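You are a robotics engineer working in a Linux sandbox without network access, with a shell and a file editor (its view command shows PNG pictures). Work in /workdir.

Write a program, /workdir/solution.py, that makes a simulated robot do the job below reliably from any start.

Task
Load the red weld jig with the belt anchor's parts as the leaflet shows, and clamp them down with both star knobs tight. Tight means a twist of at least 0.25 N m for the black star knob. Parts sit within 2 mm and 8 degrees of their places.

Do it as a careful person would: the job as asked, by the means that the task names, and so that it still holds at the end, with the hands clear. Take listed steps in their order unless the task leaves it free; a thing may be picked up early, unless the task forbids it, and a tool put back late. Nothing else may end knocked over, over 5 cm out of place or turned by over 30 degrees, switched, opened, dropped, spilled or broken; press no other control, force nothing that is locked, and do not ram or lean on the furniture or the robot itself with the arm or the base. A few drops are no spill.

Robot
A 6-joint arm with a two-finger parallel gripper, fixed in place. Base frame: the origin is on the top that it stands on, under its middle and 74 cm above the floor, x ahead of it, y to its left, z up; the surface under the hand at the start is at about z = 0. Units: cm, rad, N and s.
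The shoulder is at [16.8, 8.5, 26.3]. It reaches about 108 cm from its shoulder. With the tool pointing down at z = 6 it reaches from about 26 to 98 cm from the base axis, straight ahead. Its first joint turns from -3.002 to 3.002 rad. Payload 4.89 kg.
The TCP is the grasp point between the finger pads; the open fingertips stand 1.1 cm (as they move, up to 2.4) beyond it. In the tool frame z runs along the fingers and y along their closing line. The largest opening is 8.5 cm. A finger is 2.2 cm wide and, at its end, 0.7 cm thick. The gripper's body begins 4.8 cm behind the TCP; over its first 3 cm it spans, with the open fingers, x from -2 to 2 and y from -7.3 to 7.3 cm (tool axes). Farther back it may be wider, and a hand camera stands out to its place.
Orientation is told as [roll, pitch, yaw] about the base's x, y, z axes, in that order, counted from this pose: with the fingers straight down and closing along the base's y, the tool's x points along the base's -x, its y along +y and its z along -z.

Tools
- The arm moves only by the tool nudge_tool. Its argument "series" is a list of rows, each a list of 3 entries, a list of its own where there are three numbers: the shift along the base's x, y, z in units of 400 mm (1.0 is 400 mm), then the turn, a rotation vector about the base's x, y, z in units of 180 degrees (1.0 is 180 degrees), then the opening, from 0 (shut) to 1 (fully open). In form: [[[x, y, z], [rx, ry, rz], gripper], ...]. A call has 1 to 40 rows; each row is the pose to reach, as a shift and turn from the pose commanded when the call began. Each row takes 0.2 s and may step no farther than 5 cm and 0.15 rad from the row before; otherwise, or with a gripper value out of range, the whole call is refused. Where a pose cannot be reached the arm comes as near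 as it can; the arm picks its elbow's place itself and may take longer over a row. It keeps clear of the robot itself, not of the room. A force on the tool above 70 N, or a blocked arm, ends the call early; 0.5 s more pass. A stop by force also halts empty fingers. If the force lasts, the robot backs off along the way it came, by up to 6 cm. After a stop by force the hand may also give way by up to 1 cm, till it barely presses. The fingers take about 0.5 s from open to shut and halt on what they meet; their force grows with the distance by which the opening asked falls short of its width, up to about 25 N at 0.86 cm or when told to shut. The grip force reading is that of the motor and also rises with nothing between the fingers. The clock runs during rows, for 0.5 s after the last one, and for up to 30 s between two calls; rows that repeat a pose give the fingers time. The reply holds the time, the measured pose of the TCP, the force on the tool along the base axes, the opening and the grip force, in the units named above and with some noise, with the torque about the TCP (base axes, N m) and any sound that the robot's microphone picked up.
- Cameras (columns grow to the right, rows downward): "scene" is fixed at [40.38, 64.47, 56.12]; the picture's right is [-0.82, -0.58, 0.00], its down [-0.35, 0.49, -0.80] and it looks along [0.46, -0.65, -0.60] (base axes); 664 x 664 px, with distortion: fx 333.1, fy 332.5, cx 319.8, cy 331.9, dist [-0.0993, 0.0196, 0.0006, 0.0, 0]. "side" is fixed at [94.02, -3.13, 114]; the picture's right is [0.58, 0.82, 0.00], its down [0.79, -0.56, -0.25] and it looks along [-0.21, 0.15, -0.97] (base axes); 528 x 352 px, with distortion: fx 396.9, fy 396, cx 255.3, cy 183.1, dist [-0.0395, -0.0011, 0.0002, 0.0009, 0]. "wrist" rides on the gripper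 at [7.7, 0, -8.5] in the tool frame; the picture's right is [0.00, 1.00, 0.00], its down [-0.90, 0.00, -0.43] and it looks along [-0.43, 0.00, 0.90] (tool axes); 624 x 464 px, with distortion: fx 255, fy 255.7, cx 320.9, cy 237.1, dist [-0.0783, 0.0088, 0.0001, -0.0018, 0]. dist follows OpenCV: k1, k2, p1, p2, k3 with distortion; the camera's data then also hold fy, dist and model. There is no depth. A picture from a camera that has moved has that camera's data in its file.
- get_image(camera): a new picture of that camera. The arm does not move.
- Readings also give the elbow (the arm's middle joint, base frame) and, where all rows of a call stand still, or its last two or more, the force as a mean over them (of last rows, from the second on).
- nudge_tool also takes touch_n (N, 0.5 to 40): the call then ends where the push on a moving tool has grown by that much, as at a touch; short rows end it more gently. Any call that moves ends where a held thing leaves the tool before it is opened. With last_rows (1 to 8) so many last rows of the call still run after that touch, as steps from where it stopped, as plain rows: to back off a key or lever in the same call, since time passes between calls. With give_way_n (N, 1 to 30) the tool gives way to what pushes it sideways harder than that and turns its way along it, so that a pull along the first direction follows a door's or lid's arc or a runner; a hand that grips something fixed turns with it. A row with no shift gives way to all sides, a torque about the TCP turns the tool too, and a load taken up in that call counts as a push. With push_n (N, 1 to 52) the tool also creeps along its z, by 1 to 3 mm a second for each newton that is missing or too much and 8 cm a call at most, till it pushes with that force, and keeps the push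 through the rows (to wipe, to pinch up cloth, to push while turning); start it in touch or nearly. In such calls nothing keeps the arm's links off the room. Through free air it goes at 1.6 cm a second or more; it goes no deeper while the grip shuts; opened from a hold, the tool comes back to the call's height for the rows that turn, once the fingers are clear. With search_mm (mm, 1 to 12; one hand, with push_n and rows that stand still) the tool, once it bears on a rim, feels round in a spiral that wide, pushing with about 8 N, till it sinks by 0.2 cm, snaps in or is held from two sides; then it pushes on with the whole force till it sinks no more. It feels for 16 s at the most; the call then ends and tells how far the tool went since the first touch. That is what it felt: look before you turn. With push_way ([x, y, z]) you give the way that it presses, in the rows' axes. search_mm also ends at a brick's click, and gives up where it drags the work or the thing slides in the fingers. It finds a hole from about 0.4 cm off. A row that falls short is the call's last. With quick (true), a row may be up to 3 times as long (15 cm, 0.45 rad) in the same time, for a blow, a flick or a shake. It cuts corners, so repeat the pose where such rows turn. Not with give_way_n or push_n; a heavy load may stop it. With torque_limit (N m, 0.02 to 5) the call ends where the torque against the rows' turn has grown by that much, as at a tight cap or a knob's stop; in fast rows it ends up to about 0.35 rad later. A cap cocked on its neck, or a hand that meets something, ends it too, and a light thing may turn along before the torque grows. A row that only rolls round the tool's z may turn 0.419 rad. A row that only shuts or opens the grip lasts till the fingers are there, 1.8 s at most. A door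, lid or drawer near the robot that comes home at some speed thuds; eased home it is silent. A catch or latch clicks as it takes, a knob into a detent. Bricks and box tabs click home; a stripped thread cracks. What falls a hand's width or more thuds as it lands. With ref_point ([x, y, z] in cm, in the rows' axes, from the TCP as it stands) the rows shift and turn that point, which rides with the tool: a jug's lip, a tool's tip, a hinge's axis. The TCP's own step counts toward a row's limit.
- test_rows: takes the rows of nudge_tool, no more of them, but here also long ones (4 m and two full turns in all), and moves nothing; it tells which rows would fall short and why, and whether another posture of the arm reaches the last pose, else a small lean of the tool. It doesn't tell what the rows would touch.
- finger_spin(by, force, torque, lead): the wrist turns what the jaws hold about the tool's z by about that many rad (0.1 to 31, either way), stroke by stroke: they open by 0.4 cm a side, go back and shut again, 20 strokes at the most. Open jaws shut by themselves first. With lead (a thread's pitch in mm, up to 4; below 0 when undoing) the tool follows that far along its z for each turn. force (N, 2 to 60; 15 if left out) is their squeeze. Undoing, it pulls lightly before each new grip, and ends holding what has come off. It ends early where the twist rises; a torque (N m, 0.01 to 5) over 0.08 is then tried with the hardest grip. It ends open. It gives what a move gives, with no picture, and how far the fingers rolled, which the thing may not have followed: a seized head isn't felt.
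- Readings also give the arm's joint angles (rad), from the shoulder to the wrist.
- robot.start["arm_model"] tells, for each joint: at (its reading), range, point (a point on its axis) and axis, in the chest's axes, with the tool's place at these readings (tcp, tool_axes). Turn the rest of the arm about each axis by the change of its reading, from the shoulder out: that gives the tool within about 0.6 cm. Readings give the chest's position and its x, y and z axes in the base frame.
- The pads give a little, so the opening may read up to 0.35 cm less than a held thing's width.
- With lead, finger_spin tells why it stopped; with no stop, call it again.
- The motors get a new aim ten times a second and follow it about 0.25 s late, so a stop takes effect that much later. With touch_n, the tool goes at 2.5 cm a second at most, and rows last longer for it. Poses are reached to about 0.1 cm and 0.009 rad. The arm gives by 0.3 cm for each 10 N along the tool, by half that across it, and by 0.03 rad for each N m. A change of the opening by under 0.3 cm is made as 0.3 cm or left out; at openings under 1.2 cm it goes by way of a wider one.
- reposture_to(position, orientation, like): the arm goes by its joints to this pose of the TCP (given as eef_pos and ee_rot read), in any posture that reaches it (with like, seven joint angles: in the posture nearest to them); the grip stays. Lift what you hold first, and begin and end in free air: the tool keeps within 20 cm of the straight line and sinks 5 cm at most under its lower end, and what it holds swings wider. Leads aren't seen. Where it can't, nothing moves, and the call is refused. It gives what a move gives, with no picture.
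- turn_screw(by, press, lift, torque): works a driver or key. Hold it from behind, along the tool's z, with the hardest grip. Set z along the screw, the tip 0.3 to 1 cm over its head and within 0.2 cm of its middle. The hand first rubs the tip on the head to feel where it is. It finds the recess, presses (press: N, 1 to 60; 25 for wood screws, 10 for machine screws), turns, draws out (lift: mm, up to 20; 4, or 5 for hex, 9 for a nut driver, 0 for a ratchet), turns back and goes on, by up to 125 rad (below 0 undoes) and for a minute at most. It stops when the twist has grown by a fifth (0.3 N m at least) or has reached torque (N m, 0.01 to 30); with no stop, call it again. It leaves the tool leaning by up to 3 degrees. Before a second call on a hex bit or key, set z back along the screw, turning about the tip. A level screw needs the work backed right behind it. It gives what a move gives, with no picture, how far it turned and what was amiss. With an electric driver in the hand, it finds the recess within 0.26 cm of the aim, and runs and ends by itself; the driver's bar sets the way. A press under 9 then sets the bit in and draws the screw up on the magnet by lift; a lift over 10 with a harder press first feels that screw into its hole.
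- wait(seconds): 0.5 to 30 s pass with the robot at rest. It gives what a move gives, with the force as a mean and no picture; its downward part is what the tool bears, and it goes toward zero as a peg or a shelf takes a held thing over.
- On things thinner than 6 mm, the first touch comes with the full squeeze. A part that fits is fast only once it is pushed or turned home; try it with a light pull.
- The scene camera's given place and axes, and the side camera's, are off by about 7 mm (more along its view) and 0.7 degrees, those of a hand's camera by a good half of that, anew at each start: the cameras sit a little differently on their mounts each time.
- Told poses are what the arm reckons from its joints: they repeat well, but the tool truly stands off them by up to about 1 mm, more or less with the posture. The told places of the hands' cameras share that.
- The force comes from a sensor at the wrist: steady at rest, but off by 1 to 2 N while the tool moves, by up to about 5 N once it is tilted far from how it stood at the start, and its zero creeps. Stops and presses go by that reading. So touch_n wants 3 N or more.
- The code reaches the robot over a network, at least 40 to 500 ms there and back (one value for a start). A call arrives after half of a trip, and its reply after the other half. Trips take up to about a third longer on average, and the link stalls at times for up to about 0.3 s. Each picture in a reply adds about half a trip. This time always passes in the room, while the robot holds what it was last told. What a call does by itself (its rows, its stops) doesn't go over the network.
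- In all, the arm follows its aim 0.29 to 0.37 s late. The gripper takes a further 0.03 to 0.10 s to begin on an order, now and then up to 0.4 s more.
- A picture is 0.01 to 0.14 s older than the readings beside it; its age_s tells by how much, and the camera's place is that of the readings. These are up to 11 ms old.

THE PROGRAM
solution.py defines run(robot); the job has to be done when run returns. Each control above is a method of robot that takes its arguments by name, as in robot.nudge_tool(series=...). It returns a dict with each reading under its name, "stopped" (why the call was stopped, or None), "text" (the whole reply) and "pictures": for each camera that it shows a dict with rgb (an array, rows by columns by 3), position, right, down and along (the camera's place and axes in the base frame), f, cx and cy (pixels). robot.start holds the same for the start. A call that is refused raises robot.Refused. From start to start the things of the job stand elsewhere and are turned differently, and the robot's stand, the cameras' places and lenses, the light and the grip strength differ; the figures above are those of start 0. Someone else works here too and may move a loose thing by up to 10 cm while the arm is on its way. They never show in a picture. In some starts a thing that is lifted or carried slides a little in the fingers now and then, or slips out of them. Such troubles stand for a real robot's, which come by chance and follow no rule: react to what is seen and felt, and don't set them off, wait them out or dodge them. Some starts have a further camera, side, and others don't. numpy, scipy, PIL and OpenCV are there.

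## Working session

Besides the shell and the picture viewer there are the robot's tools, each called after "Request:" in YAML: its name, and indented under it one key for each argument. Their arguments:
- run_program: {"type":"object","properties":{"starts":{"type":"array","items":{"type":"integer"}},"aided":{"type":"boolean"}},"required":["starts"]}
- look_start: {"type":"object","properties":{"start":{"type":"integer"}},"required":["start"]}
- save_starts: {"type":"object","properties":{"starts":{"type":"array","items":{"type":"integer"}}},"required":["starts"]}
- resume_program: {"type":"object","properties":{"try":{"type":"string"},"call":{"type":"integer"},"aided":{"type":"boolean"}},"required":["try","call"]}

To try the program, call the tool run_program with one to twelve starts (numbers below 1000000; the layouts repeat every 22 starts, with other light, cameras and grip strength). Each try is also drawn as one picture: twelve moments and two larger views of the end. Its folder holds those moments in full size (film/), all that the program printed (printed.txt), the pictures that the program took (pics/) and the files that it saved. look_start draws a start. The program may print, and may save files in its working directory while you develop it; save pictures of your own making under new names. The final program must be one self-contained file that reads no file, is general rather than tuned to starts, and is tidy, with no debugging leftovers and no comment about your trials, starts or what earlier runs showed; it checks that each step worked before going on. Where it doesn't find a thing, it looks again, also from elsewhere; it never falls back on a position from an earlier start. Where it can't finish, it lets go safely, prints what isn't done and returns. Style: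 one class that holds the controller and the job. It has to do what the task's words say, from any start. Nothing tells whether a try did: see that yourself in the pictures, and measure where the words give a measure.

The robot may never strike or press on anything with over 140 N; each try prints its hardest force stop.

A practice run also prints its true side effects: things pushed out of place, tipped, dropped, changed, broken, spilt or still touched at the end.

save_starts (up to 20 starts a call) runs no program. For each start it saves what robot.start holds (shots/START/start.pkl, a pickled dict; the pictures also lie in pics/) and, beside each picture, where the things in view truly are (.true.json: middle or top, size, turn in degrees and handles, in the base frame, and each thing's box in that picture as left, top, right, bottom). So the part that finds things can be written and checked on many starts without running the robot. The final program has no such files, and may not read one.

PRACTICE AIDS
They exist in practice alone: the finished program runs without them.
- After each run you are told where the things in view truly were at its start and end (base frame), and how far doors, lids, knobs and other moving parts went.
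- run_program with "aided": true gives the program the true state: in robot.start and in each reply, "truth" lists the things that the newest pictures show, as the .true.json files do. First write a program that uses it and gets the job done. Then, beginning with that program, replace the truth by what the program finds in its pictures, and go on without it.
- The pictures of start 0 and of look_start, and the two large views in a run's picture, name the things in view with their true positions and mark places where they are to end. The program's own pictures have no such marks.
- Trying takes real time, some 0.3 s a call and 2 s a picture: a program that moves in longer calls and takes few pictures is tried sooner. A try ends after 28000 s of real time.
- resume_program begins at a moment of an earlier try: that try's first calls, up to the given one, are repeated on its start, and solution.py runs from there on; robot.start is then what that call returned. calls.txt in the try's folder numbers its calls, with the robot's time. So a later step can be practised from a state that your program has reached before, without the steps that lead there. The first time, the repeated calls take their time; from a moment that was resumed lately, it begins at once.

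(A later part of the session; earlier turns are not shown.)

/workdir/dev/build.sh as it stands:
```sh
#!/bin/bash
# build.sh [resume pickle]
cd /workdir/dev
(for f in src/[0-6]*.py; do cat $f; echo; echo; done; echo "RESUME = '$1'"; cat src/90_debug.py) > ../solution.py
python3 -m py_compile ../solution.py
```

```bash
cd /workdir/dev && sed -n 291,540p src/60_job.py; cat src/90_debug.py
```

```text
        parts = parts or [part for part in self.loose if part.kind == kind]
        if not parts:
            raise Trouble(f"no {kind} is in sight")
        if plan := self.best_pick(parts, target if parts[0].kind == kind else None):
            return plan
        hemmed = [obstacle(SHAPES[part.kind], part.place) for part in parts if choose_grip(part, None, self.room, [])]
        gaps = [(clearance(obstacle(SHAPES[other.kind], other.place), hemmed, 7), other)
                for other in self.loose if other.kind != kind]
        for gap, other in sorted(gaps, key=lambda each: each[0]):
            if plan := gap < 7 and self.best_pick([other]):
                return plan
        if self.room.shunned:
            self.room.shunned.clear()
            raise Setback(f"no grip on the {kind} has worked")
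        for part in parts:
            if grip := not hemmed and choose_grip(part, None, make_room(self.jig), []):
                if plan := self.best_pick(self.clear_leaflet(part.place @ inv(grip.hold))):
                    return plan
                raise Setback("the leaflet stood in the way")
        raise Trouble(f"the {parts[0].kind} cannot be gripped")

    def sight_part(self, view, part, others):
        """The part's place as a close view shows it, or None if it is not there."""
        if is_perched(part.kind, part.place):
            place, support = fit_place([view], SHAPES[part.kind], part.place, (3, 2, 2, 1.5), self.covers(others), [0.05] * 3 + [0.02] * 3)
            return place if support > LEAST_MERIT else None
        for aside in (0, -SHEET, SHEET):
            seen = examine([view], [covered_by(view, others)], part.kind, shifted(part.place, aside * view.tool[:3, 1] * [1, 1, 0]))
            if seen and seen.merit > SURE_MERIT:
                return seen.place
        place, support = fit_place([view], SHAPES[part.kind], part.place, covers=view.fixtures)
        return place if support > SURE_OUTLINE else None

    def pick(self, part, grip):
        """Takes a part up, after a close look at it and its neighbours."""
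        self.travel(shifted(part.place @ inv(grip.hold), grip.lift.way * STAND_OFF), max(grip.lift.gap, 3.0))
        view = self.look()
        others = [other for other in self.loose if other is not part]
        place = self.sight_part(view, part, others)
        if place is None:
            self.room.shunned.append(part.place @ inv(grip.hold))
            self.forget([part])
            raise Setback(f"the {part.kind} is not where it was")
        part.place = place
        grip.lift = way_out(grip, part, self.room, self.things(but=part))
        if self.forget_gone(view, but=part) or grip.lift is None:
            raise Setback(f"things round the {part.kind} have moved")
        tool, way, self.gap = part.place @ inv(grip.hold), grip.lift.way, grip.lift.gap
        above = shifted(tool, way * STAND_OFF)
        self.move([*straight(self.tool, above), *straight(above, shifted(tool, way * 5))])
        if self.follow([*straight(self.tool, tool, 0.4), tool], touch_n=TOUCH):
            self.set_gap(0.0)
            self.follow([self.tool] * 2)
            least, most = (grip.width / 2, grip.lift.gap - 0.4) if grip.skew else (grip.width - 0.45, grip.width + 0.3)
            if max(least, 0.1) < self.reading["finger_gap"] < most:
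                grip.hold, grip.skew, grip.source = grip.squared, 0.0, place
                self.held, self.loose = grip, others
                return self.move([*straight(tool, shifted(tool, way), 0.4), *straight(shifted(tool, way), above, 2)], tool)
            self.set_gap(grip.lift.gap)
        self.room.shunned.append(tool)
        self.forget([part] + [other for other in others if norm((other.place - tool)[:2, 3]) < 14])
        self.follow(straight(self.tool, above, 1.5))
        raise Setback(f"the fingers did not close on the {part.kind}")

    def let_go(self, gap):
        """Opens the fingers a little and draws the hand back."""
        self.held = None
        self.set_gap(gap)
        start = self.tool
        clear = shifted(start, UP * 2)
        self.follow([*straight(start, clear, 0.7), *straight(clear, shifted(start, UP * STAND_OFF), 2.5),
                     shifted(start, UP * STAND_OFF)])

    def park(self, target=None):
        """Sets the held part down on a free spot in easy reach, to take it anew."""
        grip = self.held
        tool = choose_parking(grip, self.tool[:3, 3], target, self.jig, self.room, self.things())
        self.travel(shifted(tool, UP * STAND_OFF))
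        self.move(straight(self.tool, shifted(tool, UP * 4)))
        self.follow([*straight(self.tool, shifted(tool, UP * 0.8), 0.4),
                     *straight(shifted(tool, UP * 0.8), shifted(tool, -UP * 0.05), 0.15)], touch_n=5)
        self.let_go(min(grip.lift.gap + 1, FULL_GAP))
        self.lost.append((grip.kind, (tool @ grip.hold)[:3, 3], False))

    def lose(self):
        """Clears the hand after a slip and notes where to seek the part."""
        kind, gap = self.held.kind, self.reading["finger_gap"]
        self.lost.append((kind, self.tool[:3, 3], True))
        self.let_go(min(gap + 0.8, FULL_GAP) * (gap > 0.1))
        raise Setback(f"the {kind} slipped from the fingers")

    # Loading

    def sight_jig(self, view):
        """The jig's place as this view shows it, so that the arm's own errors cancel."""
        covers = self.covers()[1:]
        if self.held:
            covers.append((SHAPES[self.held.kind], view.tool @ self.held.hold))
        relative = inv(view.camera) @ self.jig
        x, support = fit_edges([view], JIG, lambda x: [relative @ pose(*x)], (0.1, 0.1, 0.05, 0.003),
                               (3, 2, 2, 1.5), covers)
        return self.jig @ pose(*x) if support > 0.4 and norm(x[:3]) < 0.4 else self.jig

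    def lower(self, path, wiggles):
        """Follows a path down to its end; where the part catches, yields to the pin or tries a little aside."""
        aside, level, touch = np.zeros(3), np.inf, TOUCH if self.held.width > 1 else 0.75 * TOUCH
        self.follow(path, touch_n=touch)
        while self.tool[2, 3] > path[-1][2, 3] + 0.67:
            rest = [step for step in path if step[2, 3] < self.tool[2, 3]]
            here = shifted(rest[0], UP * (self.tool - rest[0])[2, 3])
            if here[2, 3] < level - 0.7:
                level, yielded, untried = here[2, 3], (self.tool - here)[:3, 3], list(wiggles)
            if not untried:
                return False
            aim, aside = shifted(here, aside), yielded + self.jig[:3, :2] @ untried.pop(0)
            steps = [shifted(step, aside) for step in [*(shifted(here, UP * rise) for rise in (0.3, 0.3, 0.15, 0)), *rest]]
            self.follow([shifted(aim, UP * 0.2), *steps], aim, touch_n=touch)
        return True

    def catch_thread(self, path, wiggles):
        """Sets the held knob on its stud and turns it in a little; tells whether it then holds against a light pull."""
        last_steps = [step for step in path if step[2, 3] < path[-1][2, 3] + 1.9]
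        for wiggle in wiggles:
            steps = [shifted(step, self.jig[:3, :2] @ wiggle) for step in last_steps]
            self.move(straight(self.tool, steps[0], 1.0))
            if self.follow(steps, touch_n=5):
                return False
            knob = self.tool @ self.held.hold
            self.follow([knob @ pose(0, 0, -0.05 - PITCH * turn / (2 * np.pi), -turn) @ inv(self.held.hold)
                         for turn in np.arange(1, 12) * 0.14])
            if not self.follow(straight(self.tool, shifted(self.tool, UP * 0.6), 0.1), touch_n=5):
                return True
        return False

    def tighten(self, gap):
        """Centres the fingers on the knob that has caught its thread, and spins it tight."""
        knob, self.held = self.tool @ self.held.hold, None
        self.set_gap(gap)
        self.follow(straight(self.tool, pose(*knob[:2, 3], self.tool[2, 3], yaw_of(self.tool @ POINT_DOWN)) @ POINT_DOWN))
        for _ in range(5):
            self.reading = self.robot.finger_spin(by=25, lead=10 * PITCH, torque=TIGHT)
            if "rose to the torque" in self.reading["text"]:
                return
        self.let_go(gap)
        raise Trouble("the knob does not come tight")

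    def insert(self, target):
        """Lowers the held part onto its pins and lets go; gives the part as it should now sit, or None."""
        grip = self.held
        for wiggles in (WIGGLES[:9], WIGGLES, WIGGLES):
            entry = way_in(grip, self.jig @ target, self.room, self.things())
            if entry is None:
                return None
            local = inv(self.jig) @ entry.place
            self.travel(shifted(entry.place, UP * (HOVER - local[2, 3])) @ inv(grip.hold))
            view = self.look()
            before = self.tool @ grip.hold
            grip.hold, support = fit_hold(view, self.mount, grip)
            if support < 0.3:
                return None
            if not same_place(grip.kind, before, self.tool @ grip.hold, 0.4):
                continue
            jig = self.sight_jig(view)
            path = [jig @ step @ inv(grip.hold) for step in descent(grip.kind, local)]
            self.move(straight(self.tool, path[0]))
            if (self.catch_thread if grip.kind == "knob" else self.lower)(path, wiggles):
                if grip.kind == "knob":
                    self.tighten(entry.gap)
                self.let_go(entry.gap)
                return Record(kind=grip.kind, place=self.jig @ local)
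            self.move(straight(self.tool, shifted(self.tool, UP * (path[0] - self.tool)[2, 3]), 1.0))
        return None

    def is_seated(self, part, view):
        """Whether the view shows the part in its place in the jig."""
        jig = self.sight_jig(view)
        error, support = fit_seat(view, part.kind, jig @ inv(self.jig) @ part.place, self.covers())
        return support > 0.45 and norm(error[:3]) < 0.2 and (abs(error[3]) < 0.12 or part.kind in ("knob", "tube"))

    def check_seat(self, part):
        """Counts a part as loaded if it shows in its seat, from here or from one of four sides; tells whether it does."""
        sides = (self.look_at(part.place[:3, 3], 22, yaw_of(self.jig) + yaw + np.array([0, 0.4, -0.4]))
                 for yaw in np.arange(4) * np.pi / 2)
        if self.is_seated(part, self.look()) or any(view and self.is_seated(part, view) for view in sides):
            self.loaded.append(part)
            return True
        return False

    def has_fallen_home(self, kind, target):
        """Whether a part that slipped has dropped into its seat; a knob would not be screwed on."""
        for part in self.loose:
            if (part.kind == kind != "knob" and same_place(kind, part.place, self.jig @ target, 0.5)
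                    and self.check_seat(Record(kind=kind, place=self.jig @ target))):
                self.loose = [other for other in self.loose if other is not part]
                return True
        return False

    def load(self, kind, target):
        """Brings a part of this kind to its place, by way of the bench if it needs another grip."""
        if not self.held:
            self.find_lost()
            if self.has_fallen_home(kind, target):
                return
            self.pick(*self.plan_pick(kind, self.jig @ target))
        wanted = self.held.kind == kind
        part = wanted and self.held.direct and self.insert(target)
        if not part:
            self.park(self.jig @ target if wanted else None)
            raise Setback(f"the {kind} does not go in")
        if not self.check_seat(part):
            self.forget([part])
            raise (Trouble if kind == "knob" else Setback)(f"the {kind} is not in its seat")

    # The job

    def persist(self, step, *arguments):
        """Runs a step, and begins it anew after each setback."""
        for tries_left in reversed(range(TRIES)):
            try:
                return step(*arguments)
            except Setback:
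                if not tries_left:
                    raise

    def withdraw(self):
        """Sets down what is still held, puts the leaflet back and takes the hand clear."""
        self.room.shunned.clear()
        if self.held:
            self.park()
        self.return_leaflet()
        if self.jig is not None and not self.look_at(self.jig[:3, 3], 38):
            raise Setback("there is no free way up")

    def work(self):
        try:
            self.persist(self.survey)
            for kind, target in PLAN:
                self.room.shunned.clear()
                self.persist(self.load, kind, target)
        except (Trouble, self.robot.Refused) as trouble:
            print(f"Stopped, as {trouble}. Not loaded:", ", ".join(kind for kind, _ in PLAN[len(self.loaded):]))
        try:
            self.persist(self.withdraw)
        except (Trouble, self.robot.Refused) as trouble:
            print(f"Not cleared up, as {trouble}.")


def run(robot):
    JigLoader(robot).work()


import sys, pickle, time, traceback, copy
np.set_printoptions(precision=2, suppress=True, linewidth=200)
LOG = open('log.txt', 'w'); T0 = time.time(); CALLS = [0]; NV = [0]; LEANT = []; ME = []; TRUTH = []; SETBACKS = []; DROPS = {}
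def log(*a):
    print('[%d t%.0f r%.0f]' % (CALLS[0], ME[0].reading.get('t', 0) if ME else 0, time.time() - T0), *a, file=LOG, flush=True)
def six(T): return '%s %s' % (T[:3, 3].round(2), (rotation_vector(T) * 57.3).round(1))
class Spy:
    def __init__(s, r): s.r = r; s.start = r.start; s.Refused = r.Refused
    def __getattr__(s, n):
        def f(**k):
            CALLS[0] += 1; o = getattr(s.r, n)(**k)
            if o.get('truth'): TRUTH[:] = o['truth']
            if 'leant' in o['text'] and not LEANT: LEANT.append(1); log('  ! LEANT', o['text'].replace('\n', ' '))
            if n != 'get_image' and (o['stopped'] or n != 'nudge_tool' or 'reach' in o['text'] or 'sound' in o['text'].lower() or 'heard' in o['text']):
                log('  !', n, ' '.join(l for l in o['text'].split('\n') if not l.startswith(('joint', 'elbow', 'chest', 't:', 'ee_rot'))).replace('the force on the tool changed by as much as was asked; the commanded pose now lies on the row\'s line, as far along as the tool got', 'TOUCH').replace('; the commanded pose is now the measured one', '')[:600])
            elif n == 'nudge_tool' and 'touch_n' in k: log('  guarded end F', o['ft_force'], 'gap', o['finger_gap'])
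            return o
        return f
def wrapf(name, show):
    f = globals()[name]
    def g(*a, **k):
        o = f(*a, **k); show(o, *a, **k); return o
    globals()[name] = g
def overlay(view, items, name):
    im = np.clip(view.tones * 150, 0, 255).astype(np.uint8); im = cv2.resize(im, None, fx=2, fy=2, interpolation=cv2.INTER_CUBIC)
    for body, rel, col in items:
        for q in project(view, apply(rel, body.points[visible_edges(view, body, rel)[0]])): cv2.circle(im, tuple(np.rint(q * 2 + .5).astype(int)), 1, col, -1)
    cv2.imwrite('o%03d_%s.jpg' % (NV[0], name), im[..., ::-1])
def s_hold(o, view, mount, grip):
    log('  hold', grip.kind, 'sup %.2f' % o[1], 'd', (o[0] - grip.hold)[:3, 3], (rotation_vector(o[0] @ inv(grip.hold)) * 57.3).round(1), 'gap', view.gap)
    overlay(view, [(SHAPES[grip.kind], inv(mount) @ o[0], (255, 0, 0))], 'hold')
wrapf('fit_hold', s_hold)
def s_seat(o, view, kind, place, covers):
    x, sup = o; log('  seat', kind, x[:3], 'yaw %.1f sup %.2f' % (57.3 * x[3], sup))
    overlay(view, [(SHAPES[kind], inv(view.camera) @ pose(*x[:3]) @ place @ pose(yaw=x[3]), (255, 0, 0))], 'seat')
wrapf('fit_seat', s_seat)
wrapf('find_parts', lambda o, views, wanted, known, toppled: log('  find', wanted if len(wanted) < 6 else len(wanted), '->', [(p.kind, p.place[:2, 3].round(1).tolist(), round(float(p.merit), 2), *([] if p.place[2, 2] > .9 else ['DOWN', (-p.place[2, :3]).round(1).tolist()])) for p in o]))
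def s_ex(o, views, taken, kind, place):
    if traceback.extract_stack()[-3].name not in ('find_parts', '<listcomp>'):
        log('  seen', kind, o and ('%.2f' % o.merit, (o.place - place)[:2, 3], round(57.3 * yaw_of(o.place @ inv(place)), 1)))
        if o: overlay(views[0], [(SHAPES[kind], inv(views[0].camera) @ o.place, (255, 0, 0))], 'seen')
wrapf('examine', s_ex)
def s_fallen(o, views, kind, spot, covers):
    J = inv(ME[0].jig); c = SHAPES[kind].corners; mid = apply(J @ o[0], (c.max(0) + c.min(0)) / 2)
    log('  fallen', kind, 'views', len(views), 'merit %.2f' % o[1], 'mid', mid, 'down', -o[0][2, :3], 'perched', is_perched(kind, o[0]), 'truth', [apply(J, t['centre']) for t in TRUTH if 'centre' in t and norm((apply(J, t['centre']) - mid)[:2]) < 3])
    for i, v in enumerate(views): overlay(v, [(SHAPES[kind], inv(v.camera) @ o[0], (255, 0, 0))], 'fall%d' % i)
wrapf('find_fallen', s_fallen)
class Debug(JigLoader):
    def state(s): return {k: v for k, v in s.__dict__.items() if k not in ('robot', 'reading')}
    def look(s):
        if s.held and len(s.loaded) in DROPS:
            s.follow(straight(s.tool, shifted(s.tool, s.jig[:3, :3] @ DROPS.pop(len(s.loaded))), 0.5))
            held, s.held = s.held, None; s.set_gap(min(held.width + 1, FULL_GAP)); s.follow([s.tool] * 3); s.set_gap(0.0); s.held = held; s.lose()
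        v = JigLoader.look(s); NV[0] = CALLS[0]
        pickle.dump(dict(tool=v.tool, mount=s.mount, gap=v.gap, hold=s.held and s.held.hold, held=s.held and s.held.kind, loose=[(p.kind, p.place) for p in s.loose], loaded=[(p.kind, p.place) for p in s.loaded]), open('v%03d.pkl' % NV[0], 'wb')); return v
    def persist(s, step, *a):
        if step == s.load:
            n = len(s.loaded); pickle.dump(s.state(), open('st%02d_c%d.pkl' % (n, CALLS[0]), 'wb'))
            if n == 0: pickle.dump(dict(jig=s.jig, leaflet=s.leaflet, parts=[(p.kind, p.place) for p in s.loose]), open('world.pkl', 'wb'))
            log('LOAD', n, a[0])
        def logged(*a):
            try: return step(*a)
            except Exception as e:
                log(' SETBACK' if isinstance(e, Setback) else ' TROUBLE', repr(e))
                SETBACKS.append(len(s.loaded))
                if SETBACKS.count(len(s.loaded)) > 8 or CALLS[0] > 800: raise SystemExit('debug abort')
                if isinstance(e, Setback): pickle.dump(s.state(), open('st%02d_c%d.pkl' % (len(s.loaded), CALLS[0]), 'wb'))
                raise
        return JigLoader.persist(s, logged, *a)
    def survey(s):
        if not RESUME: JigLoader.survey(s)
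    def pick(s, part, grip):
        T = part.place @ inv(grip.hold)
        log(' pick', part.kind, part.place[:2, 3], 'lean %.0f w %.1f skew %.1f gap %.1f cost %.1f lee %.1f' % (57.3 * np.arccos(min(1, -T[2, 2])), grip.width, grip.skew, grip.lift.gap, grip.cost, leeway(T, s.room)), 'direct' if grip.direct else 'park')
        o = JigLoader.pick(s, part, grip); log(' picked gap', s.reading['finger_gap'], 'F', s.reading['ft_force']); return o
    def follow(s, path, aim=None, **guard):
        ok = JigLoader.follow(s, path, aim, **guard)
        if not ok and not s.reading['stopped']: log('  ! SHORT by', (s.tool - path[-1])[:3, 3], 'F', s.reading['ft_force'], s.reading['text'].replace('\n', ' ')[-200:])
        return ok
    def set_gap(s, gap):
        if s.gap == 0 and sys._getframe(1).f_code.co_name == 'pick': log('  reopen from gap', s.reading['finger_gap']); s.robot.get_image(camera='wrist')
        return JigLoader.set_gap(s, gap)
    def sight_jig(s, view):
        j = JigLoader.sight_jig(s, view); log('  jig', six(inv(s.jig) @ j)); return j
    def lose(s):
        log(' SLIP', s.held.kind, 'in jig', (inv(s.jig) @ s.tool)[:3, 3]); return JigLoader.lose(s)
    def catch_thread(s, path, w):
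        c = CALLS[0]; o = JigLoader.catch_thread(s, path, w); log('  lower', o, 'calls', (CALLS[0] - c) // 4, 'left %.2f' % ((s.tool - path[-1])[2, 3] - .12), 'aside', inv(s.jig)[:2, :3] @ (s.tool - path[-1])[:3, 3]); return o
    def lower(s, path, w):
        c = CALLS[0]; o = JigLoader.lower(s, path, w); log('  lower', o, 'calls', CALLS[0] - c, 'left %.2f' % ((s.tool - path[-1])[2, 3] - .12), 'aside', inv(s.jig)[:2, :3] @ (s.tool - path[-1])[:3, 3]); return o
    def sight_leaflet(s):
        a = s.leaflet; JigLoader.sight_leaflet(s); log('  leaflet in jig', six(inv(s.jig) @ s.leaflet), 'vs expected', six(inv(a) @ s.leaflet))
    def park(s, target=None):
        log(' park'); return JigLoader.park(s, target)
    def let_go(s, gap):
        if s.held: log('  let go at', six(inv(s.jig) @ s.tool @ s.held.hold), 'F', s.reading['ft_force'], 'gap %.1f' % gap)
        return JigLoader.let_go(s, gap)
def run(robot):
    spy = Spy(robot)
    if RESUME and 'wrist' not in robot.start.get('pictures', {}): spy.start = dict(robot.start, pictures=robot.get_image(camera='wrist')['pictures'])
    j = Debug(spy); ME.append(j)
    try:
        if RESUME:
            j.__dict__.update(pickle.load(open(RESUME, 'rb'))); j.room = make_room(j.jig, j.leaflet); CALLS[0] = int(RESUME.split('_c')[-1][:-4])
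            full = list(PLAN); n = len(j.loaded)
            class Rest(list):
                def __iter__(s): return iter(full if sys._getframe(1).f_code.co_name != 'work' else full[n:])
            globals()['PLAN'] = Rest(full)
        j.work()
    except BaseException:
        log(traceback.format_exc()); print(traceback.format_exc().strip().split('\n')[-1])
    log('END')
```

```bash
cd /workdir/dev && cat src/40_vision.py
```

```text
# ----------------------------------------------------------------------------------------------
# Pictures
# ----------------------------------------------------------------------------------------------

def camera_pose(picture):
    frame = np.eye(4)
    axes = np.array([picture["right"], picture["down"], picture["along"]], float).T
    frame[:3, :3] = Rotation.from_matrix(axes).as_matrix()
    frame[:3, 3] = picture["position"]
    return frame


def make_view(picture, tool, mount, gap):
    """A hand-camera picture without its distortion, with the pixels that the hand leaves free."""
    rgb = np.asarray(picture["rgb"])
    size = (int(rgb.shape[1] * 1.14), int(rgb.shape[0] * 1.1))
    focal, centre = float(picture["f"]), np.array(size) / 2
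    lens = np.array([[focal, 0, picture["cx"]], [0, picture.get("fy", focal), picture["cy"]], [0, 0, 1]])
    ideal = np.array([[focal, 0, centre[0]], [0, focal, centre[1]], [0, 0, 1]])
    u, v = cv2.initUndistortRectifyMap(lens, np.array(picture.get("dist", np.zeros(5)), float), None,
                                       ideal, size, cv2.CV_32FC1)
    image = cv2.remap(rgb, u, v, cv2.INTER_CUBIC, borderMode=cv2.BORDER_REPLICATE).astype(np.float32)
    framed = (u > 2) & (v > 2) & (u < rgb.shape[1] - 3) & (v < rgb.shape[0] - 3)
    view = Record(tool=tool, camera=tool @ mount, focal=focal, centre=centre, framed=framed, gap=gap,
                  hand=hand_shape(round(max(gap, 0.0), 1)))
    fingers = outline(view, view.hand.solids[:-1], inv(mount))
    view.free = framed & (cv2.dilate(fingers, np.ones((15, 15), np.uint8)) == 0)
    level = np.median(image[view.free])
    view.tones = cv2.GaussianBlur(np.sqrt((image + 2) / (level + 2)), (0, 0), 0.6)
    red, green, blue = cv2.split(np.log(cv2.GaussianBlur(image, (0, 0), 0.9) + 6))
    view.colours = np.dstack([green, red - green, blue - green])
    return view


def project(view, points):
    """Pixels of points that are given in the camera's frame."""
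    return points[..., :2] / np.maximum(points[..., 2:], 0.5) * view.focal + view.centre


def pixels(view, points):
    return project(view, apply(inv(view.camera), points))


def on_plane(view, uv, height):
    """Where the rays through these pixels meet the level plane at this height."""
    uv = np.asarray(uv, float)
    rays = np.concatenate([(uv - view.centre) / view.focal, np.ones_like(uv[..., :1])], -1)
    rays = rays @ view.camera[:3, :3].T
    eye = view.camera[:3, 3]
    return eye + rays * (height - eye[2]) / np.minimum(rays[..., 2:], -1e-3)


def sample(image, uv):
    """The image's nearest values at these pixels, zero outside it."""
    u, v = np.rint(uv[..., 0]).astype(int), np.rint(uv[..., 1]).astype(int)
    inside = (u >= 0) & (v >= 0) & (u < image.shape[1]) & (v < image.shape[0])
    values = image[v * inside, u * inside]
    values[~inside] = 0
    return values


def fill(canvas, uv, value):
    hull = cv2.convexHull(np.rint(np.clip(uv, -60000, 60000) * 16).astype(np.int32))
    cv2.fillConvexPoly(canvas, hull, value, cv2.LINE_8, 4)


def outline(view, solids, relative):
    """The mask of solids whose pose in the camera's frame is given."""
    mask = np.zeros(view.framed.shape, np.uint8)
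    for solid in solids:
        corners = apply(relative, solid.corners)
        ends = np.array([corners[list(edge[:2])] for edge in solid.edges])
        cut = ends[(ends[:, 0, 2] > 1) != (ends[:, 1, 2] > 1)]
        share = (1 - cut[:, :1, 2]) / (cut[:, 1:, 2] - cut[:, :1, 2])
        points = np.vstack([corners[corners[:, 2] > 1], cut[:, 0] + share * (cut[:, 1] - cut[:, 0])])
        if len(points) > 2:
            fill(mask, project(view, points), 1)
    return mask


def visible_edges(view, body, relative, covers=()):
    """The body's edge samples that show in the view, and their weights (contours count most).

    relative is the body's pose in the camera's frame; covers are other things, as (shape, pose).
    """
    eye = inv(relative)[:3, 3]
    sight = eye - body.points
    one, two = (sight * body.one).sum(1) > 0, (sight * body.two).sum(1) > 0
    points = apply(relative, body.points)
    shown = ((one != two) | (one & two & body.sharp)) & (points[:, 2] > 3)
    index = np.nonzero(shown & sample(view.framed, project(view, points)))[0]
    place = view.camera @ relative
    blockers = [(body.planes, np.eye(4)), (view.hand.planes[:-1] - [0, 0, 0, 0.06], inv(view.tool) @ place)]
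    blockers += [(cover.planes, inv(at) @ place) for cover, at in covers]
    for planes, frame in blockers:
        if len(index):
            index = index[~hidden(planes, apply(frame, body.lifted[index]), apply(frame, eye))]
    return index, np.where(one != two, 1.0, 0.6)[index]


def match_edges(view, body, relative, index, reach):
    """Seeks the picture's edge beside each sample: its pixel, normal, offset and strength."""
    uv = project(view, apply(relative, body.points[index]))
    along = unit(project(view, apply(relative, body.points[index] + 0.05 * body.tangents[index])) - uv)
    normal = along[:, ::-1] * [-1, 1]
    steps = np.arange(-reach - 1, reach + 1.01, 0.5)
    line = uv[:, None] + steps[:, None] * normal[:, None]
    profile = sum(cv2.remap(view.tones, (line + k * along[:, None]).astype(np.float32), None,
                            cv2.INTER_LINEAR) for k in (-1, 0, 1)) / 3
    slope = norm(profile[:, 2:] - profile[:, :-2], axis=2)
    before, here, after = slope[:, :-2], slope[:, 1:-1], slope[:, 2:]
    steps = steps[2:-2]
    merit = ((here > before) & (here >= after)) * np.minimum(here, 0.25) * np.exp(-(steps / reach) ** 2)
    best = np.arange(len(index)), merit.argmax(1)
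    curve = np.minimum(before[best] - 2 * here[best] + after[best], -1e-6)
    offset = steps[best[1]] + 0.25 * (before[best] - after[best]) / curve
    offset = np.where(merit[best] > 0, offset, reach)
    strength = np.minimum(here[best] / 0.06, 1) ** 2 * (merit[best] > 0)
    return uv + offset[:, None] * normal, normal, offset, strength


def fit_edges(views, body, relatives, spread, reaches, covers=()):
    """Fits a body's edges to the views.

    relatives(x) gives the body's pose in each view's camera frame, and x starts at zero with the
    given spread. Returns x and the share of the visible edges that the pictures bear out.
    """
    x, prior = np.zeros(len(spread)), np.diag(2 / np.array(spread, float) ** 2)
    support = 0.0
    for turn, reach in enumerate(reaches):
        frames = relatives(x)
        nudged = [relatives(x + 1e-4 * axis) for axis in np.eye(len(x))]
        if turn % 3 == 0:
            shown = [visible_edges(view, body, frame, covers) for view, frame in zip(views, frames)]
        rows = []
        for k, (view, (index, weight)) in enumerate(zip(views, shown)):
            if len(index) > 5:
                found, normal, offset, strength = match_edges(view, body, frames[k], index, reach)
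                misses = [((project(view, apply(each[k], body.points[index])) - found) * normal).sum(1)
                          for each in nudged]
                rows.append(np.column_stack([offset, strength, weight, (misses + offset).T / 1e-4]))
        if not rows:
            return x, 0.0
        rows = np.vstack(rows)
        (offset, strength, weight), slopes = rows[:, :3].T, rows[:, 3:]
        step = np.zeros(len(x))
        for scale in (0.8, 0.5, 0.35, 0.35):
            trust = strength * weight / (1 + ((slopes @ step - offset) / (scale * reach)) ** 2) ** 2
            step = np.linalg.solve(slopes.T @ (trust[:, None] * slopes) + prior,
                                   slopes.T @ (trust * offset) - prior @ x)
        x = x + step
        support = np.average(strength * np.exp(-((slopes @ step - offset) / 1.1) ** 2), weights=weight)
    return x, support


def fit_place(views, body, place, reaches=(4, 3, 2, 2, 1.5, 1.5), covers=(), spread=(1, 1, 0.3)):
    """Refines a body's place: x, y and yaw, or with a spread of six numbers in every way."""
    axes = np.eye(6)[[0, 1, 5] if len(spread) == 3 else slice(6)]
    pivot, cameras = apply(place, body.corners.mean(0)), [inv(view.camera) for view in views]

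    def relatives(x):
        at = moved(place, x @ axes, pivot)
        return [camera @ at for camera in cameras]

    x, support = fit_edges(views, body, relatives, spread, reaches, covers)
    return moved(place, x @ axes, pivot), support


def wood_tint(view):
    """The bench top's two colour ratios: the commonest yellowish ones within the arm's reach."""
    rows, columns = np.nonzero(view.free[::3, ::3])
    places = on_plane(view, np.column_stack([columns, rows]) * 3, 0)
    tints = view.colours[rows * 3, columns * 3, 1:][norm(places[:, :2] - SHOULDER[:2], axis=1) < 100]
    warmth = tints[:, 0] - tints[:, 1]
    return np.median(tints[warmth > 0.8 * np.percentile(warmth, 85)], axis=0)


def find_jig(view, tint):
    """The jig's place from its red plate, or None."""
    redness = (view.colours[..., 1:] - tint).sum(2)
    red = ((redness > 0.22) & (view.colours[..., 2] - tint[1] > 0.08) & view.free).astype(np.uint8)
    red = cv2.morphologyEx(red, cv2.MORPH_OPEN, np.ones((3, 3), np.uint8))
    found = []
    for contour in cv2.findContours(red, cv2.RETR_EXTERNAL, cv2.CHAIN_APPROX_NONE)[0]:
        if len(contour) < 60:
            continue
        rim = on_plane(view, contour[:, 0], 1.3)[:, :2].astype(np.float32)
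        middle, (a, b), angle = cv2.minAreaRect(rim)
        if abs(max(a, b) - 30) < 4 and abs(min(a, b) - 18.8) < 4:
            for turn in (0, np.pi):
                guess = pose(*middle, 0, np.radians(angle + 90 * (b > a)) + turn) @ pose(0, 0.6)
                found.append(fit_place([view], JIG, guess, (6, 5, 4, 3, 2, 2, 1.5), spread=(3, 3, 0.3)))
    place, support = max(found, key=lambda each: each[1], default=(None, 0))
    return place if support > 0.35 else None


def calibrate(views, mount, jig):
    """Fits the camera's place on the hand, together with the jig's, to views from all sides."""
    def relatives(x):
        return [inv(view.tool @ mount @ twist(x[:6])) @ jig @ pose(x[6], x[7], 0, x[8]) for view in views]

    x, support = fit_edges(views, JIG, relatives, [0.4] * 3 + [0.01] * 3 + [2, 2, 0.1],
                           (12, 9, 7, 5, 4, 3, 2, 2, 1.5, 1.5))
    return mount @ twist(x[:6]), jig @ pose(x[6], x[7], 0, x[8]), support
```

```bash
cd /workdir/dev && cat src/45_detect.py src/47_fallen.py
```

```text
LEAST_MERIT, SURE_MERIT, SURE_FALLEN, SURE_OUTLINE = 0.3, 0.35, 0.45, 0.65


def find_leaflet(view, near, tint):
    """The leaflet's place near a given one, from its pale margin against the wood, or None."""
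    slope = [(0.5 * t, 0.87 * t) for t in np.linspace(1, 28, 10)]
    along = np.linspace(-20, 20, 15)
    on = [(x, 0.3, 0.5) for x in along] + [(s * 20.4, *at) for s in SIDES for at in slope]
    off = [(x, -1, 0) for x in along] + [(s * 22.4, *at) for s in SIDES for at in [(-1, 0), (0, 0), *slope]]
    guesses = [near @ pose(x, y, 0, yaw) for x in range(-16, 17) for y in np.arange(-9.8, 10, 0.7)
               for yaw in np.arange(-0.35, 0.36, 0.035)]
    points = np.array([apply(guess, on + off) for guess in guesses], np.float32)
    level, red, blue = cv2.split(view.colours - np.float32([np.median(view.colours[view.free, 0]), *tint]))
    paper = np.where((blue - red > 0.15) & (red < 0) & (level > -0.4), 1, -1) * view.free
    votes = sample(paper, pixels(view, points))
    merit = votes[:, :len(on)].sum(1) - votes[:, len(on):].sum(1)
    place, support = fit_place([view], LEAFLET, guesses[merit.argmax()], (8, 6, 4, 3, 2, 2), spread=(2, 2, 0.1))
    return place if support > 0.25 else None


def ramp(values, low, high):
    return np.clip((values - low) / (high - low), 0, 1)


def silhouette(view, body, place):
    return outline(view, body.solids, inv(view.camera) @ place) > 0


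def grown(mask, width):
    return cv2.dilate(mask.astype(np.uint8), np.ones((2 * width + 1,) * 2, np.uint8)) > 0


def read_bench(view, tint, jig, fixtures):
    """Notes where the view shows the bench top, and how much each pixel there looks like a part."""
    view.fixtures = fixtures
    covered = outline(view, [BENCH], inv(view.camera) @ jig) == 0
    for body, place in fixtures:
        covered |= silhouette(view, body, place)
    covered = covered.astype(np.uint8)
    centres, radii = arm_spheres(joints_for(view.tool, False))
    for centre, radius in zip(apply(inv(view.camera), centres), radii):
        if centre[2] > radius + 4:
            ball = centre + 1.15 * radius * unit(rod(0, 0, 1, -0.6, 0.6).corners)
            fill(covered, project(view, ball), 1)
    view.bench = view.free & ~grown(covered, 2)
    level, red, blue = cv2.split(view.colours - np.float32([0, *tint]))
    wooden = view.bench & (abs(red) < 0.07) & (abs(blue) < 0.09)
    for _ in range(3):
        sums = cv2.resize(np.dstack([level * wooden, wooden]), None, fx=1 / 4, fy=1 / 4, interpolation=cv2.INTER_AREA)
        sums = cv2.GaussianBlur(sums, (0, 0), 3) + 0.02 * cv2.GaussianBlur(sums, (0, 0), 12) + 1e-9
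        shade = level - cv2.resize(sums[..., 0] / sums[..., 1], level.shape[::-1])
        wooden &= shade > -0.17
    copper = ramp(red, 0.07, 0.2) * ramp(blue + 1.8 * red, -0.15, 0.05)
    yellow = ramp(-blue, 0.12, 0.35) * (1 - copper) * ramp(shade, -1.9, -1.3)
    plain = (1 - copper) * (1 - yellow)
    neutral = ramp(blue - red, 0.08, 0.28)
    glare = 0.8 * ramp(shade, 0.14, 0.3)
    view.looks = {
        "copper": np.maximum(copper, glare * (1 - yellow) * (1 - neutral)),
        "yellow": np.maximum(yellow, glare * (1 - copper) * (1 - neutral) * ramp(-blue, 0, 0.1)),
        "ring": plain * np.maximum(neutral, ramp(-shade, 0.5, 0.9)) * cv2.dilate(neutral * ramp(shade, -1.2, -0.7), np.ones((9, 9))),
        "steel": plain * np.maximum(neutral, 0.7 * ramp(-shade, 0.1, 0.45)) * ramp(shade, -2.2, -1.0),
        "black": plain * np.maximum(neutral * ramp(-shade, 0.1, 0.5), ramp(-shade, 0.35, 0.9))}


def coloured(kind, place):
    """The part's colour and the shape that shows it: a standing tube's side only mirrors the bench."""
    if kind == "tube" and place[2, 2] > 0.9:
        return Record(colour="ring", body=TUBE_TOP)
    return Record(colour=COLOURS[kind], body=SHAPES[kind])


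def best_overlays(view, kind, rest, evidence, blob):
    """Slides the part's outline over a blob at each yaw: the best few as (gain, place)."""
    body = coloured(kind, rest).body
    corners = apply(rest, body.corners)
    height = corners[:, 2].mean()
    period = 2 * np.pi / (REPEATS[kind] if rest[2, 2] > 0.9 else 1)
    count = int(period * min(norm(corners[:, :2], axis=1).max(), 7) / 0.65) or 1
    rows, columns = np.nonzero(blob)
    anchor = on_plane(view, [columns.mean(), rows.mean()], height)
    found = []
    for yaw in np.arange(count) * period / count:
        place = pose(*anchor[:2], 0, yaw) @ rest
        outlines = [pixels(view, apply(place, solid.corners)) for solid in body.solids]
        corner = np.floor(np.vstack(outlines).min(0))
        size = (np.vstack(outlines).max(0) - corner + 2).astype(int)
        if size.max() > 600:
            continue
        template = np.zeros(size[::-1], np.float32)
        for uv in outlines:
            fill(template, uv - corner, 1)
        if template.sum() > 4 * len(rows):
            continue
        low = np.array([columns.min(), rows.min()]) - size * 2 // 3
        span = np.array([np.ptp(columns), np.ptp(rows)]) + size * 4 // 3 + 2
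        window = cv2.warpAffine(evidence, np.float32([[1, 0, -low[0]], [0, 1, -low[1]]]), span)
        _, gain, _, at = cv2.minMaxLoc(cv2.matchTemplate(window, template, cv2.TM_CCORR))
        middle = on_plane(view, pixels(view, anchor) + low + at - corner, height)
        found.append((gain, pose(*middle[:2], 0, yaw) @ rest))
    peaks = [each for k, each in enumerate(found) if each[0] >= max(found[k - 1][0], found[(k + 1) % len(found)][0])]
    return sorted(peaks, key=lambda each: -each[0])[:4]


def propose(view, kinds, taken, toppled):
    """Rough (kind, place) guesses for the blobs that no known part accounts for."""
    tries = [(kind, rest) for kind in kinds
             for rest in [np.eye(4), *[lying(kind, down) for down, _ in TOPPLES[kind] if toppled]]]
    guesses = []
    for colour in sorted({coloured(*each).colour for each in tries}):
        evidence = np.float32((2 * view.looks[colour] - 1) * (view.bench & ~taken))
        for _ in range(3):
            solid = cv2.morphologyEx(np.uint8(evidence > 0.1), cv2.MORPH_OPEN, np.ones((3, 3), np.uint8))
            count, labels, stats, middles = cv2.connectedComponentsWithStats(solid)
            for label in range(1, count):
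                per_cm = view.focal / apply(inv(view.camera), on_plane(view, middles[label], 1))[2]
                if per_cm < 3.5 or stats[label, cv2.CC_STAT_AREA] < 1.3 * per_cm ** 2:
                    continue
                found = [(gain, kind, place) for kind, rest in tries if coloured(kind, rest).colour == colour
                         for gain, place in best_overlays(view, kind, rest, evidence, labels == label)]
                if not found:
                    evidence[labels == label] = 0
                    continue
                most, kind, place = max(found, key=lambda each: each[0])
                guesses += [each[1:] for each in found if each[0] >= 0.75 * most]
                evidence[grown(silhouette(view, SHAPES[kind], place), 2)] = 0
    return guesses


def in_sight(view, body, place, taken):
    """The share of the body's edges that the view shows against the bare bench."""
    points = apply(inv(view.camera) @ place, body.points)
    return np.mean(sample(view.bench & ~taken, project(view, points)) & (points[:, 2] > 3))


def likeness(view, kind, place, taken):
    """How well the part's outline fits a blob of its colour, from 0 to 1."""
    mask = silhouette(view, SHAPES[kind], place)
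    width = int(0.5 * view.focal / norm(place[:3, 3] - view.camera[:3, 3]))
    inside = silhouette(view, coloured(kind, place).body, place) & view.bench & ~taken
    around = grown(mask, width + 2) & ~grown(mask, 1) & view.bench & ~taken
    looks = view.looks[coloured(kind, place).colour]
    return looks[inside].sum() / (inside.sum() + 3) - looks[around].sum() / (around.sum() + 3)


def covered_by(view, parts):
    mask = np.zeros(view.free.shape, bool)
    for part in parts:
        mask |= silhouette(view, SHAPES[part.kind], part.place)
    return grown(mask, 2)


def same_place(kind, one, other, slack=0.7):
    """Whether two poses put the part's body and its holes in the same place, the same way up."""
    body = SHAPES[kind]
    marks = np.vstack([body.corners, body.points[body.rims]])
    return abs(one[2, 2] - other[2, 2]) < 0.5 and cdist(apply(one, marks), apply(other, marks)).min(1).max() < slack


def overlap(one, other):
    """Whether two parts would share the same room."""
    return norm((one.place - other.place)[:2, 3]) < 1.5 or any(
        distance(SHAPES[a.kind].planes, apply(inv(a.place) @ b.place, SHAPES[b.kind].points)).min() < -0.1
        for a, b in ((one, other), (other, one)))


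def hole_evidence(views, body, place):
    """Above zero where the views show the body's holes in their places, below where they show none."""
    votes = []
    for view in views:
        relative = inv(view.camera) @ place
        index = visible_edges(view, body, relative)[0]
        if body.rims[index].any():
            _, _, offset, strength = match_edges(view, body, relative, index[body.rims[index]], 2)
            votes += list(strength * np.exp(-(offset / 1.1) ** 2) - 0.35)
    return sum(votes) / (len(votes) + 8)


def examine(views, taken, kind, place):
    """Fits a guess to the views that show it: the part with its merit, or None if none shows it."""
    body = SHAPES[kind]
    shares = np.array([in_sight(view, body, place, mask) for view, mask in zip(views, taken)])
    if shares.max() < 0.45:
        return None
    seeing = [(view, mask) for view, mask, share in zip(views, taken, shares) if share > 0.3]

    def match(at):
        return np.average([likeness(view, kind, at, mask) for view, mask in seeing], weights=shares[shares > 0.3])

    if match(place) < 0.2:
        return Record(kind=kind, place=place, merit=0.0)
    covers = views[0].fixtures
    place, support = fit_place([view for view, _ in seeing], body, place, covers=covers)
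    if len(seeing) > 1:
        support = np.mean([fit_place([view], body, place, (2, 1.5), covers, (0.1, 0.1, 0.02))[1]
                           for view, _ in seeing])
    merit = support * match(place)
    holes = hole_evidence([view for view, _ in seeing], body, place)
    return Record(kind=kind, place=place, merit=merit, rank=merit * shares.sum() ** 0.15 * (1 + 0.4 * holes))


def find_parts(views, wanted, known, toppled):
    """Seeks parts of the wanted kinds (a list with repeats) beside the known ones; if toppled, in any way up."""
    taken = [covered_by(view, known) for view in views]
    guesses = []
    for view, mask in zip(views, taken):
        for kind, place in propose(view, sorted(set(wanted)), mask, toppled):
            if not any(kind == other and same_place(kind, place, at) for other, at in guesses):
                guesses.append((kind, place))
    candidates = [examine(views, taken, *guess) for guess in guesses]
    candidates = [part for part in candidates if part and part.merit > LEAST_MERIT]
    wanted, found = list(wanted), []
    for part in sorted(candidates, key=lambda part: -part.rank):
        if part.kind in wanted and not any(overlap(part, other) for other in found + known):
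            wanted.remove(part.kind)
            found.append(part)
    return found


def is_gone(view, part, others):
    """Whether the view shows the part's place without the part."""
    body, taken = SHAPES[part.kind], covered_by(view, others)
    return (in_sight(view, body, part.place, taken) > 0.7 and norm((view.camera - part.place)[:3, 3]) < 45
            and likeness(view, part.kind, part.place, taken) < 0.25
            and fit_place([view], body, part.place, (2, 1.5), view.fixtures, (0.1, 0.1, 0.02))[1] < 0.4)


def fit_hold(view, mount, grip):
    """The held part's pose in the tool's frame, and how well the view bears it out."""
    body, pivot = SHAPES[grip.kind], np.array([0, 0, fingertip(grip.width) - 0.6])

    def shown(hold):
        return visible_edges(view, body, inv(mount) @ hold)[1].sum() + 1

    def best_fit(slides, reaches, spread):
        fits, usual = [], shown(grip.hold)
        for start in (moved(grip.hold, slide, pivot) for slide in slides):
            x, support = fit_edges([view], body, lambda x: [inv(mount) @ moved(start, x, pivot)], spread, reaches)
            hold = moved(start, x, pivot)
            holes = hole_evidence([view], body, view.tool @ hold) if grip.kind == "channel" else 0
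            rank = support * min(1.8 * shown(hold) / usual, 1) + 0.5 * holes
            fits.append(Record(hold=hold, support=support, holes=holes, rank=rank))
        return max(fits, key=lambda fit: fit.rank)

    kept = best_fit([(0, y, 0, 0, 0, 0) for y in (0, -0.15, 0.15)], (4, 3, 2, 2, 1.5),
                    (0.1, 0.1, 0.025, 0.003, 0.004, 0.005))
    slides = [*product((-0.35, 0, 0.35), (0, 0.4), (-0.15, 0, 0.15))]
    if kept.support < 0.6 or (grip.kind == "channel" and kept.holes < 0.2):
        slides += product((-0.8, 0, 0.8), (0, 0.8), (-0.4, -0.2, 0, 0.2, 0.4))
        along = unit(np.cross(Y, grip.hold[:3, 2]))
        extent = apply(grip.hold, body.corners) @ along
        slides += [(*-shift * along[::2], pitch) for shift in np.arange(extent.min(), extent.max(), 0.6)
                   for pitch in (-0.07, 0, 0.07) if abs(shift) > 0.9]
    slid = best_fit([(x, 0, z, 0, pitch, 0) for x, z, pitch in slides], (6, 4, 3, 2, 2, 1.5),
                    (0.3, 0.15, 0.3, 0.005, 0.1, 0.02))
    best = slid if slid.rank > kept.rank + 0.15 else kept
    return best.hold, best.support


def fit_seat(view, kind, place, covers):
    """How far (x, y, z, yaw) a loaded part stands off its place, and how well the view bears that out."""
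    def fit(start):
        return fit_edges([view], SHAPES[kind], lambda x: [inv(view.camera) @ pose(*x[:3]) @ start @ pose(yaw=x[3])],
                         (0.1, 0.1, 0.1, 0.05), (4, 3, 2, 2, 1.5), covers)

    yaws = np.arange(6) * np.pi / 18 if kind == "knob" else [0]
    return max((fit(place @ pose(yaw=yaw)) for yaw in yaws), key=lambda each: each[1])
# ----------------------------------------------------------------------------------------------
# Finding a part that has fallen on other things and may lie in any way
# ----------------------------------------------------------------------------------------------

def strange_edges(view, covers):
    """The view's sharp edges that none of the known things accounts for, as doubled directions."""
    doubled = ((cv2.Scharr(view.tones, -1, 1, 0) + 1j * cv2.Scharr(view.tones, -1, 0, 1)) ** 2).sum(2)
    slope = np.sqrt(doubled)
    sharpness = ramp(cv2.morphologyEx(abs(slope), cv2.MORPH_TOPHAT, np.ones((5, 5))), 0.4, 1.2)
    crest = cv2.Canny(np.int16(100 * slope.real), np.int16(100 * slope.imag), 50, 70, L2gradient=True) > 0
    known = np.uint8(grown(~view.free | silhouette(view, *view.fixtures[1]), 2))
    for body, place in covers:
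        relative = inv(view.camera) @ place
        index = visible_edges(view, body, relative)[0]
        ends = [project(view, apply(relative, body.points[index] + s * 0.3 * body.tangents[index])) for s in SIDES]
        cv2.polylines(known, np.int32(np.rint(np.stack(ends, 1))), False, 1, 3)
    return doubled / (abs(doubled) + 1e-6) * sharpness * crest * (known == 0)


def blurred(edges, width):
    return cv2.GaussianBlur(edges.real, (0, 0), width) + 1j * cv2.GaussianBlur(edges.imag, (0, 0), width)


@lru_cache(maxsize=None)
def sketch(kind):
    """Some edge samples and inner points of a part round its middle, and how the samples show from each side."""
    body, chance = SHAPES[kind], np.random.default_rng(0)
    middle, sides = body.corners.mean(0), unit(chance.normal(size=(400, 3)))
    weights = []
    for eye in middle + 27 * sides:
        one, two = (((eye - body.points) * normals).sum(1) > 0 for normals in (body.one, body.two))
        weights.append(((one != two) + 0.6 * (one & two & body.sharp)) * ~hidden(body.planes, body.lifted, eye))
    some = chance.permutation(len(body.points))[:200]
    inner = np.vstack([(solid.corners + solid.corners.mean(0)) / 2 for solid in body.solids])[:40]
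    return Record(middle=middle, size=norm(np.ptp(body.corners, axis=0)), sides=sides, inner=inner - middle,
                  weights=np.float32(weights)[:, some], points=np.float32(body.points[some] - middle),
                  tangents=np.float32(body.tangents[some]))


def sketch_scores(view, edges, kind, turns, spots):
    """For many poses of a part, how well it lies along the given edges, and how much of it has its colour."""
    lines, to_camera = sketch(kind), inv(view.camera)
    turns, spots = np.float32(to_camera[:3, :3] @ turns), np.float32(apply(to_camera, spots))[:, None]
    weights = lines.weights[((spots @ turns)[:, 0] @ lines.sides.T).argmin(1)]
    points, along, inner = (each @ turns.transpose(0, 2, 1) for each in (lines.points, lines.tangents, lines.inner))
    points += spots
    way = along[..., :2] - points[..., :2] / points[..., 2:] * along[..., 2:]
    way = (way[..., 0] - 1j * way[..., 1]) ** 2
    agreement = -(sample(edges, project(view, points)) * way).real / (abs(way) + 0.1)
    return ((agreement * weights).sum(1) / weights.sum(1) ** 0.5,
            sample(view.looks[COLOURS[kind]], project(view, inner + spots)).mean(1))


def likely_spots(views, edges, kind, around):
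    """The few points round a given one where all the views show the most edges beside the part's colour."""
    size = sketch(kind).size
    grid = around * [1, 1, 0] + np.mgrid[-13:13:0.4, -13:13:0.4, 0.5:10:0.4].reshape(3, -1).T
    uvs = np.array([pixels(view, grid) for view in views])
    clues = [abs(blurred(each, 2)) * cv2.dilate(view.looks[COLOURS[kind]], np.ones((5, 5)))
             for view, each in zip(views, edges)]
    odds = np.array([sample(cv2.GaussianBlur(clue, (0, 0), 2.5 * size), uv) for clue, uv in zip(clues, uvs)])
    for _ in range(6):
        best = (odds + 0.002).prod(0).argmax()
        odds *= 1 - 0.8 * np.exp(-(norm(uvs - uvs[:, best, None], axis=2) / (10 + 5 * size)) ** 2)
        yield grid[best]


def likely_poses(views, edges, kind, spot):
    """A few poses of the part near a spot that lie along the given edges, bred from a swarm of random ones."""
    lines, chance = sketch(kind), np.random.default_rng(0)
    spots = spot + chance.normal(size=(8000, 3)) * (0.3 + 0.1 * lines.size)
    turns = Rotation.random(len(spots), chance).as_matrix()
    for blur, count in zip(np.geomspace(2 + 0.3 * lines.size, 1.2, 9), np.geomspace(400, 6, 9).astype(int)):
        along, tinted = np.mean([sketch_scores(view, blurred(each, blur), kind, turns, spots)
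                                 for view, each in zip(views, edges)], 0)
        order = np.argsort(-along * (tinted + 0.1))
        cells = np.round(np.column_stack([spots, 1.5 * turns[..., 2], abs(turns[..., 0])])[order] / 0.8)
        best = order[np.sort(np.unique(cells, axis=0, return_index=True)[1])[:count]]
        parents = np.resize(best, 2500)
        jumps = chance.normal(size=(len(parents), 6)) * chance.uniform(0.2, 1, (len(parents), 1)) * blur
        jumps[:len(best)] = 0
        spots = spots[parents] + 0.08 * jumps[:, :3]
        turns = Rotation.from_rotvec(0.3 / lines.size * jumps[:, 3:]).as_matrix() @ turns[parents]
    return [twist([*at, *rotation_vector(turn)]) @ pose(*-lines.middle) for turn, at in zip(turns, spots[:len(best)])]


def find_fallen(views, kind, around, covers):
    """The likeliest pose of a part round a point, resting on the known things or the bench, and its merit."""
    body, edges = SHAPES[kind], [strange_edges(view, covers) for view in views]

    def judged(guess):
        place, support = fit_place(views, body, guess, covers=covers, spread=[1] * 3 + [0.3] * 3)
        if kind in REVERSIBLE and place[2, 2] < 0:
            place = place @ moved(np.eye(4), [0, 0, 0, np.pi, 0, 0], sketch(kind).middle)
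        points = apply(place, body.points)
        gaps = np.min([points[:, 2], *(distance(cover.planes, apply(inv(at), points)) for cover, at in covers)], 0)
        new = not any(cover is body and same_place(kind, place, at) for cover, at in covers)
        return place, support * np.exp(-6 * np.mean(gaps < -0.15)) * (new and gaps.min() < 0.3)

    return max((judged(guess) for spot in likely_spots(views, edges, kind, around)
                for guess in likely_poses(views, edges, kind, spot)), key=lambda each: each[1])
```

```bash
cd /workdir/dev && cp -r src src_ctx9 && ./build.sh && wc -l ../solution.py
```

```text
2074 ../solution.py
```

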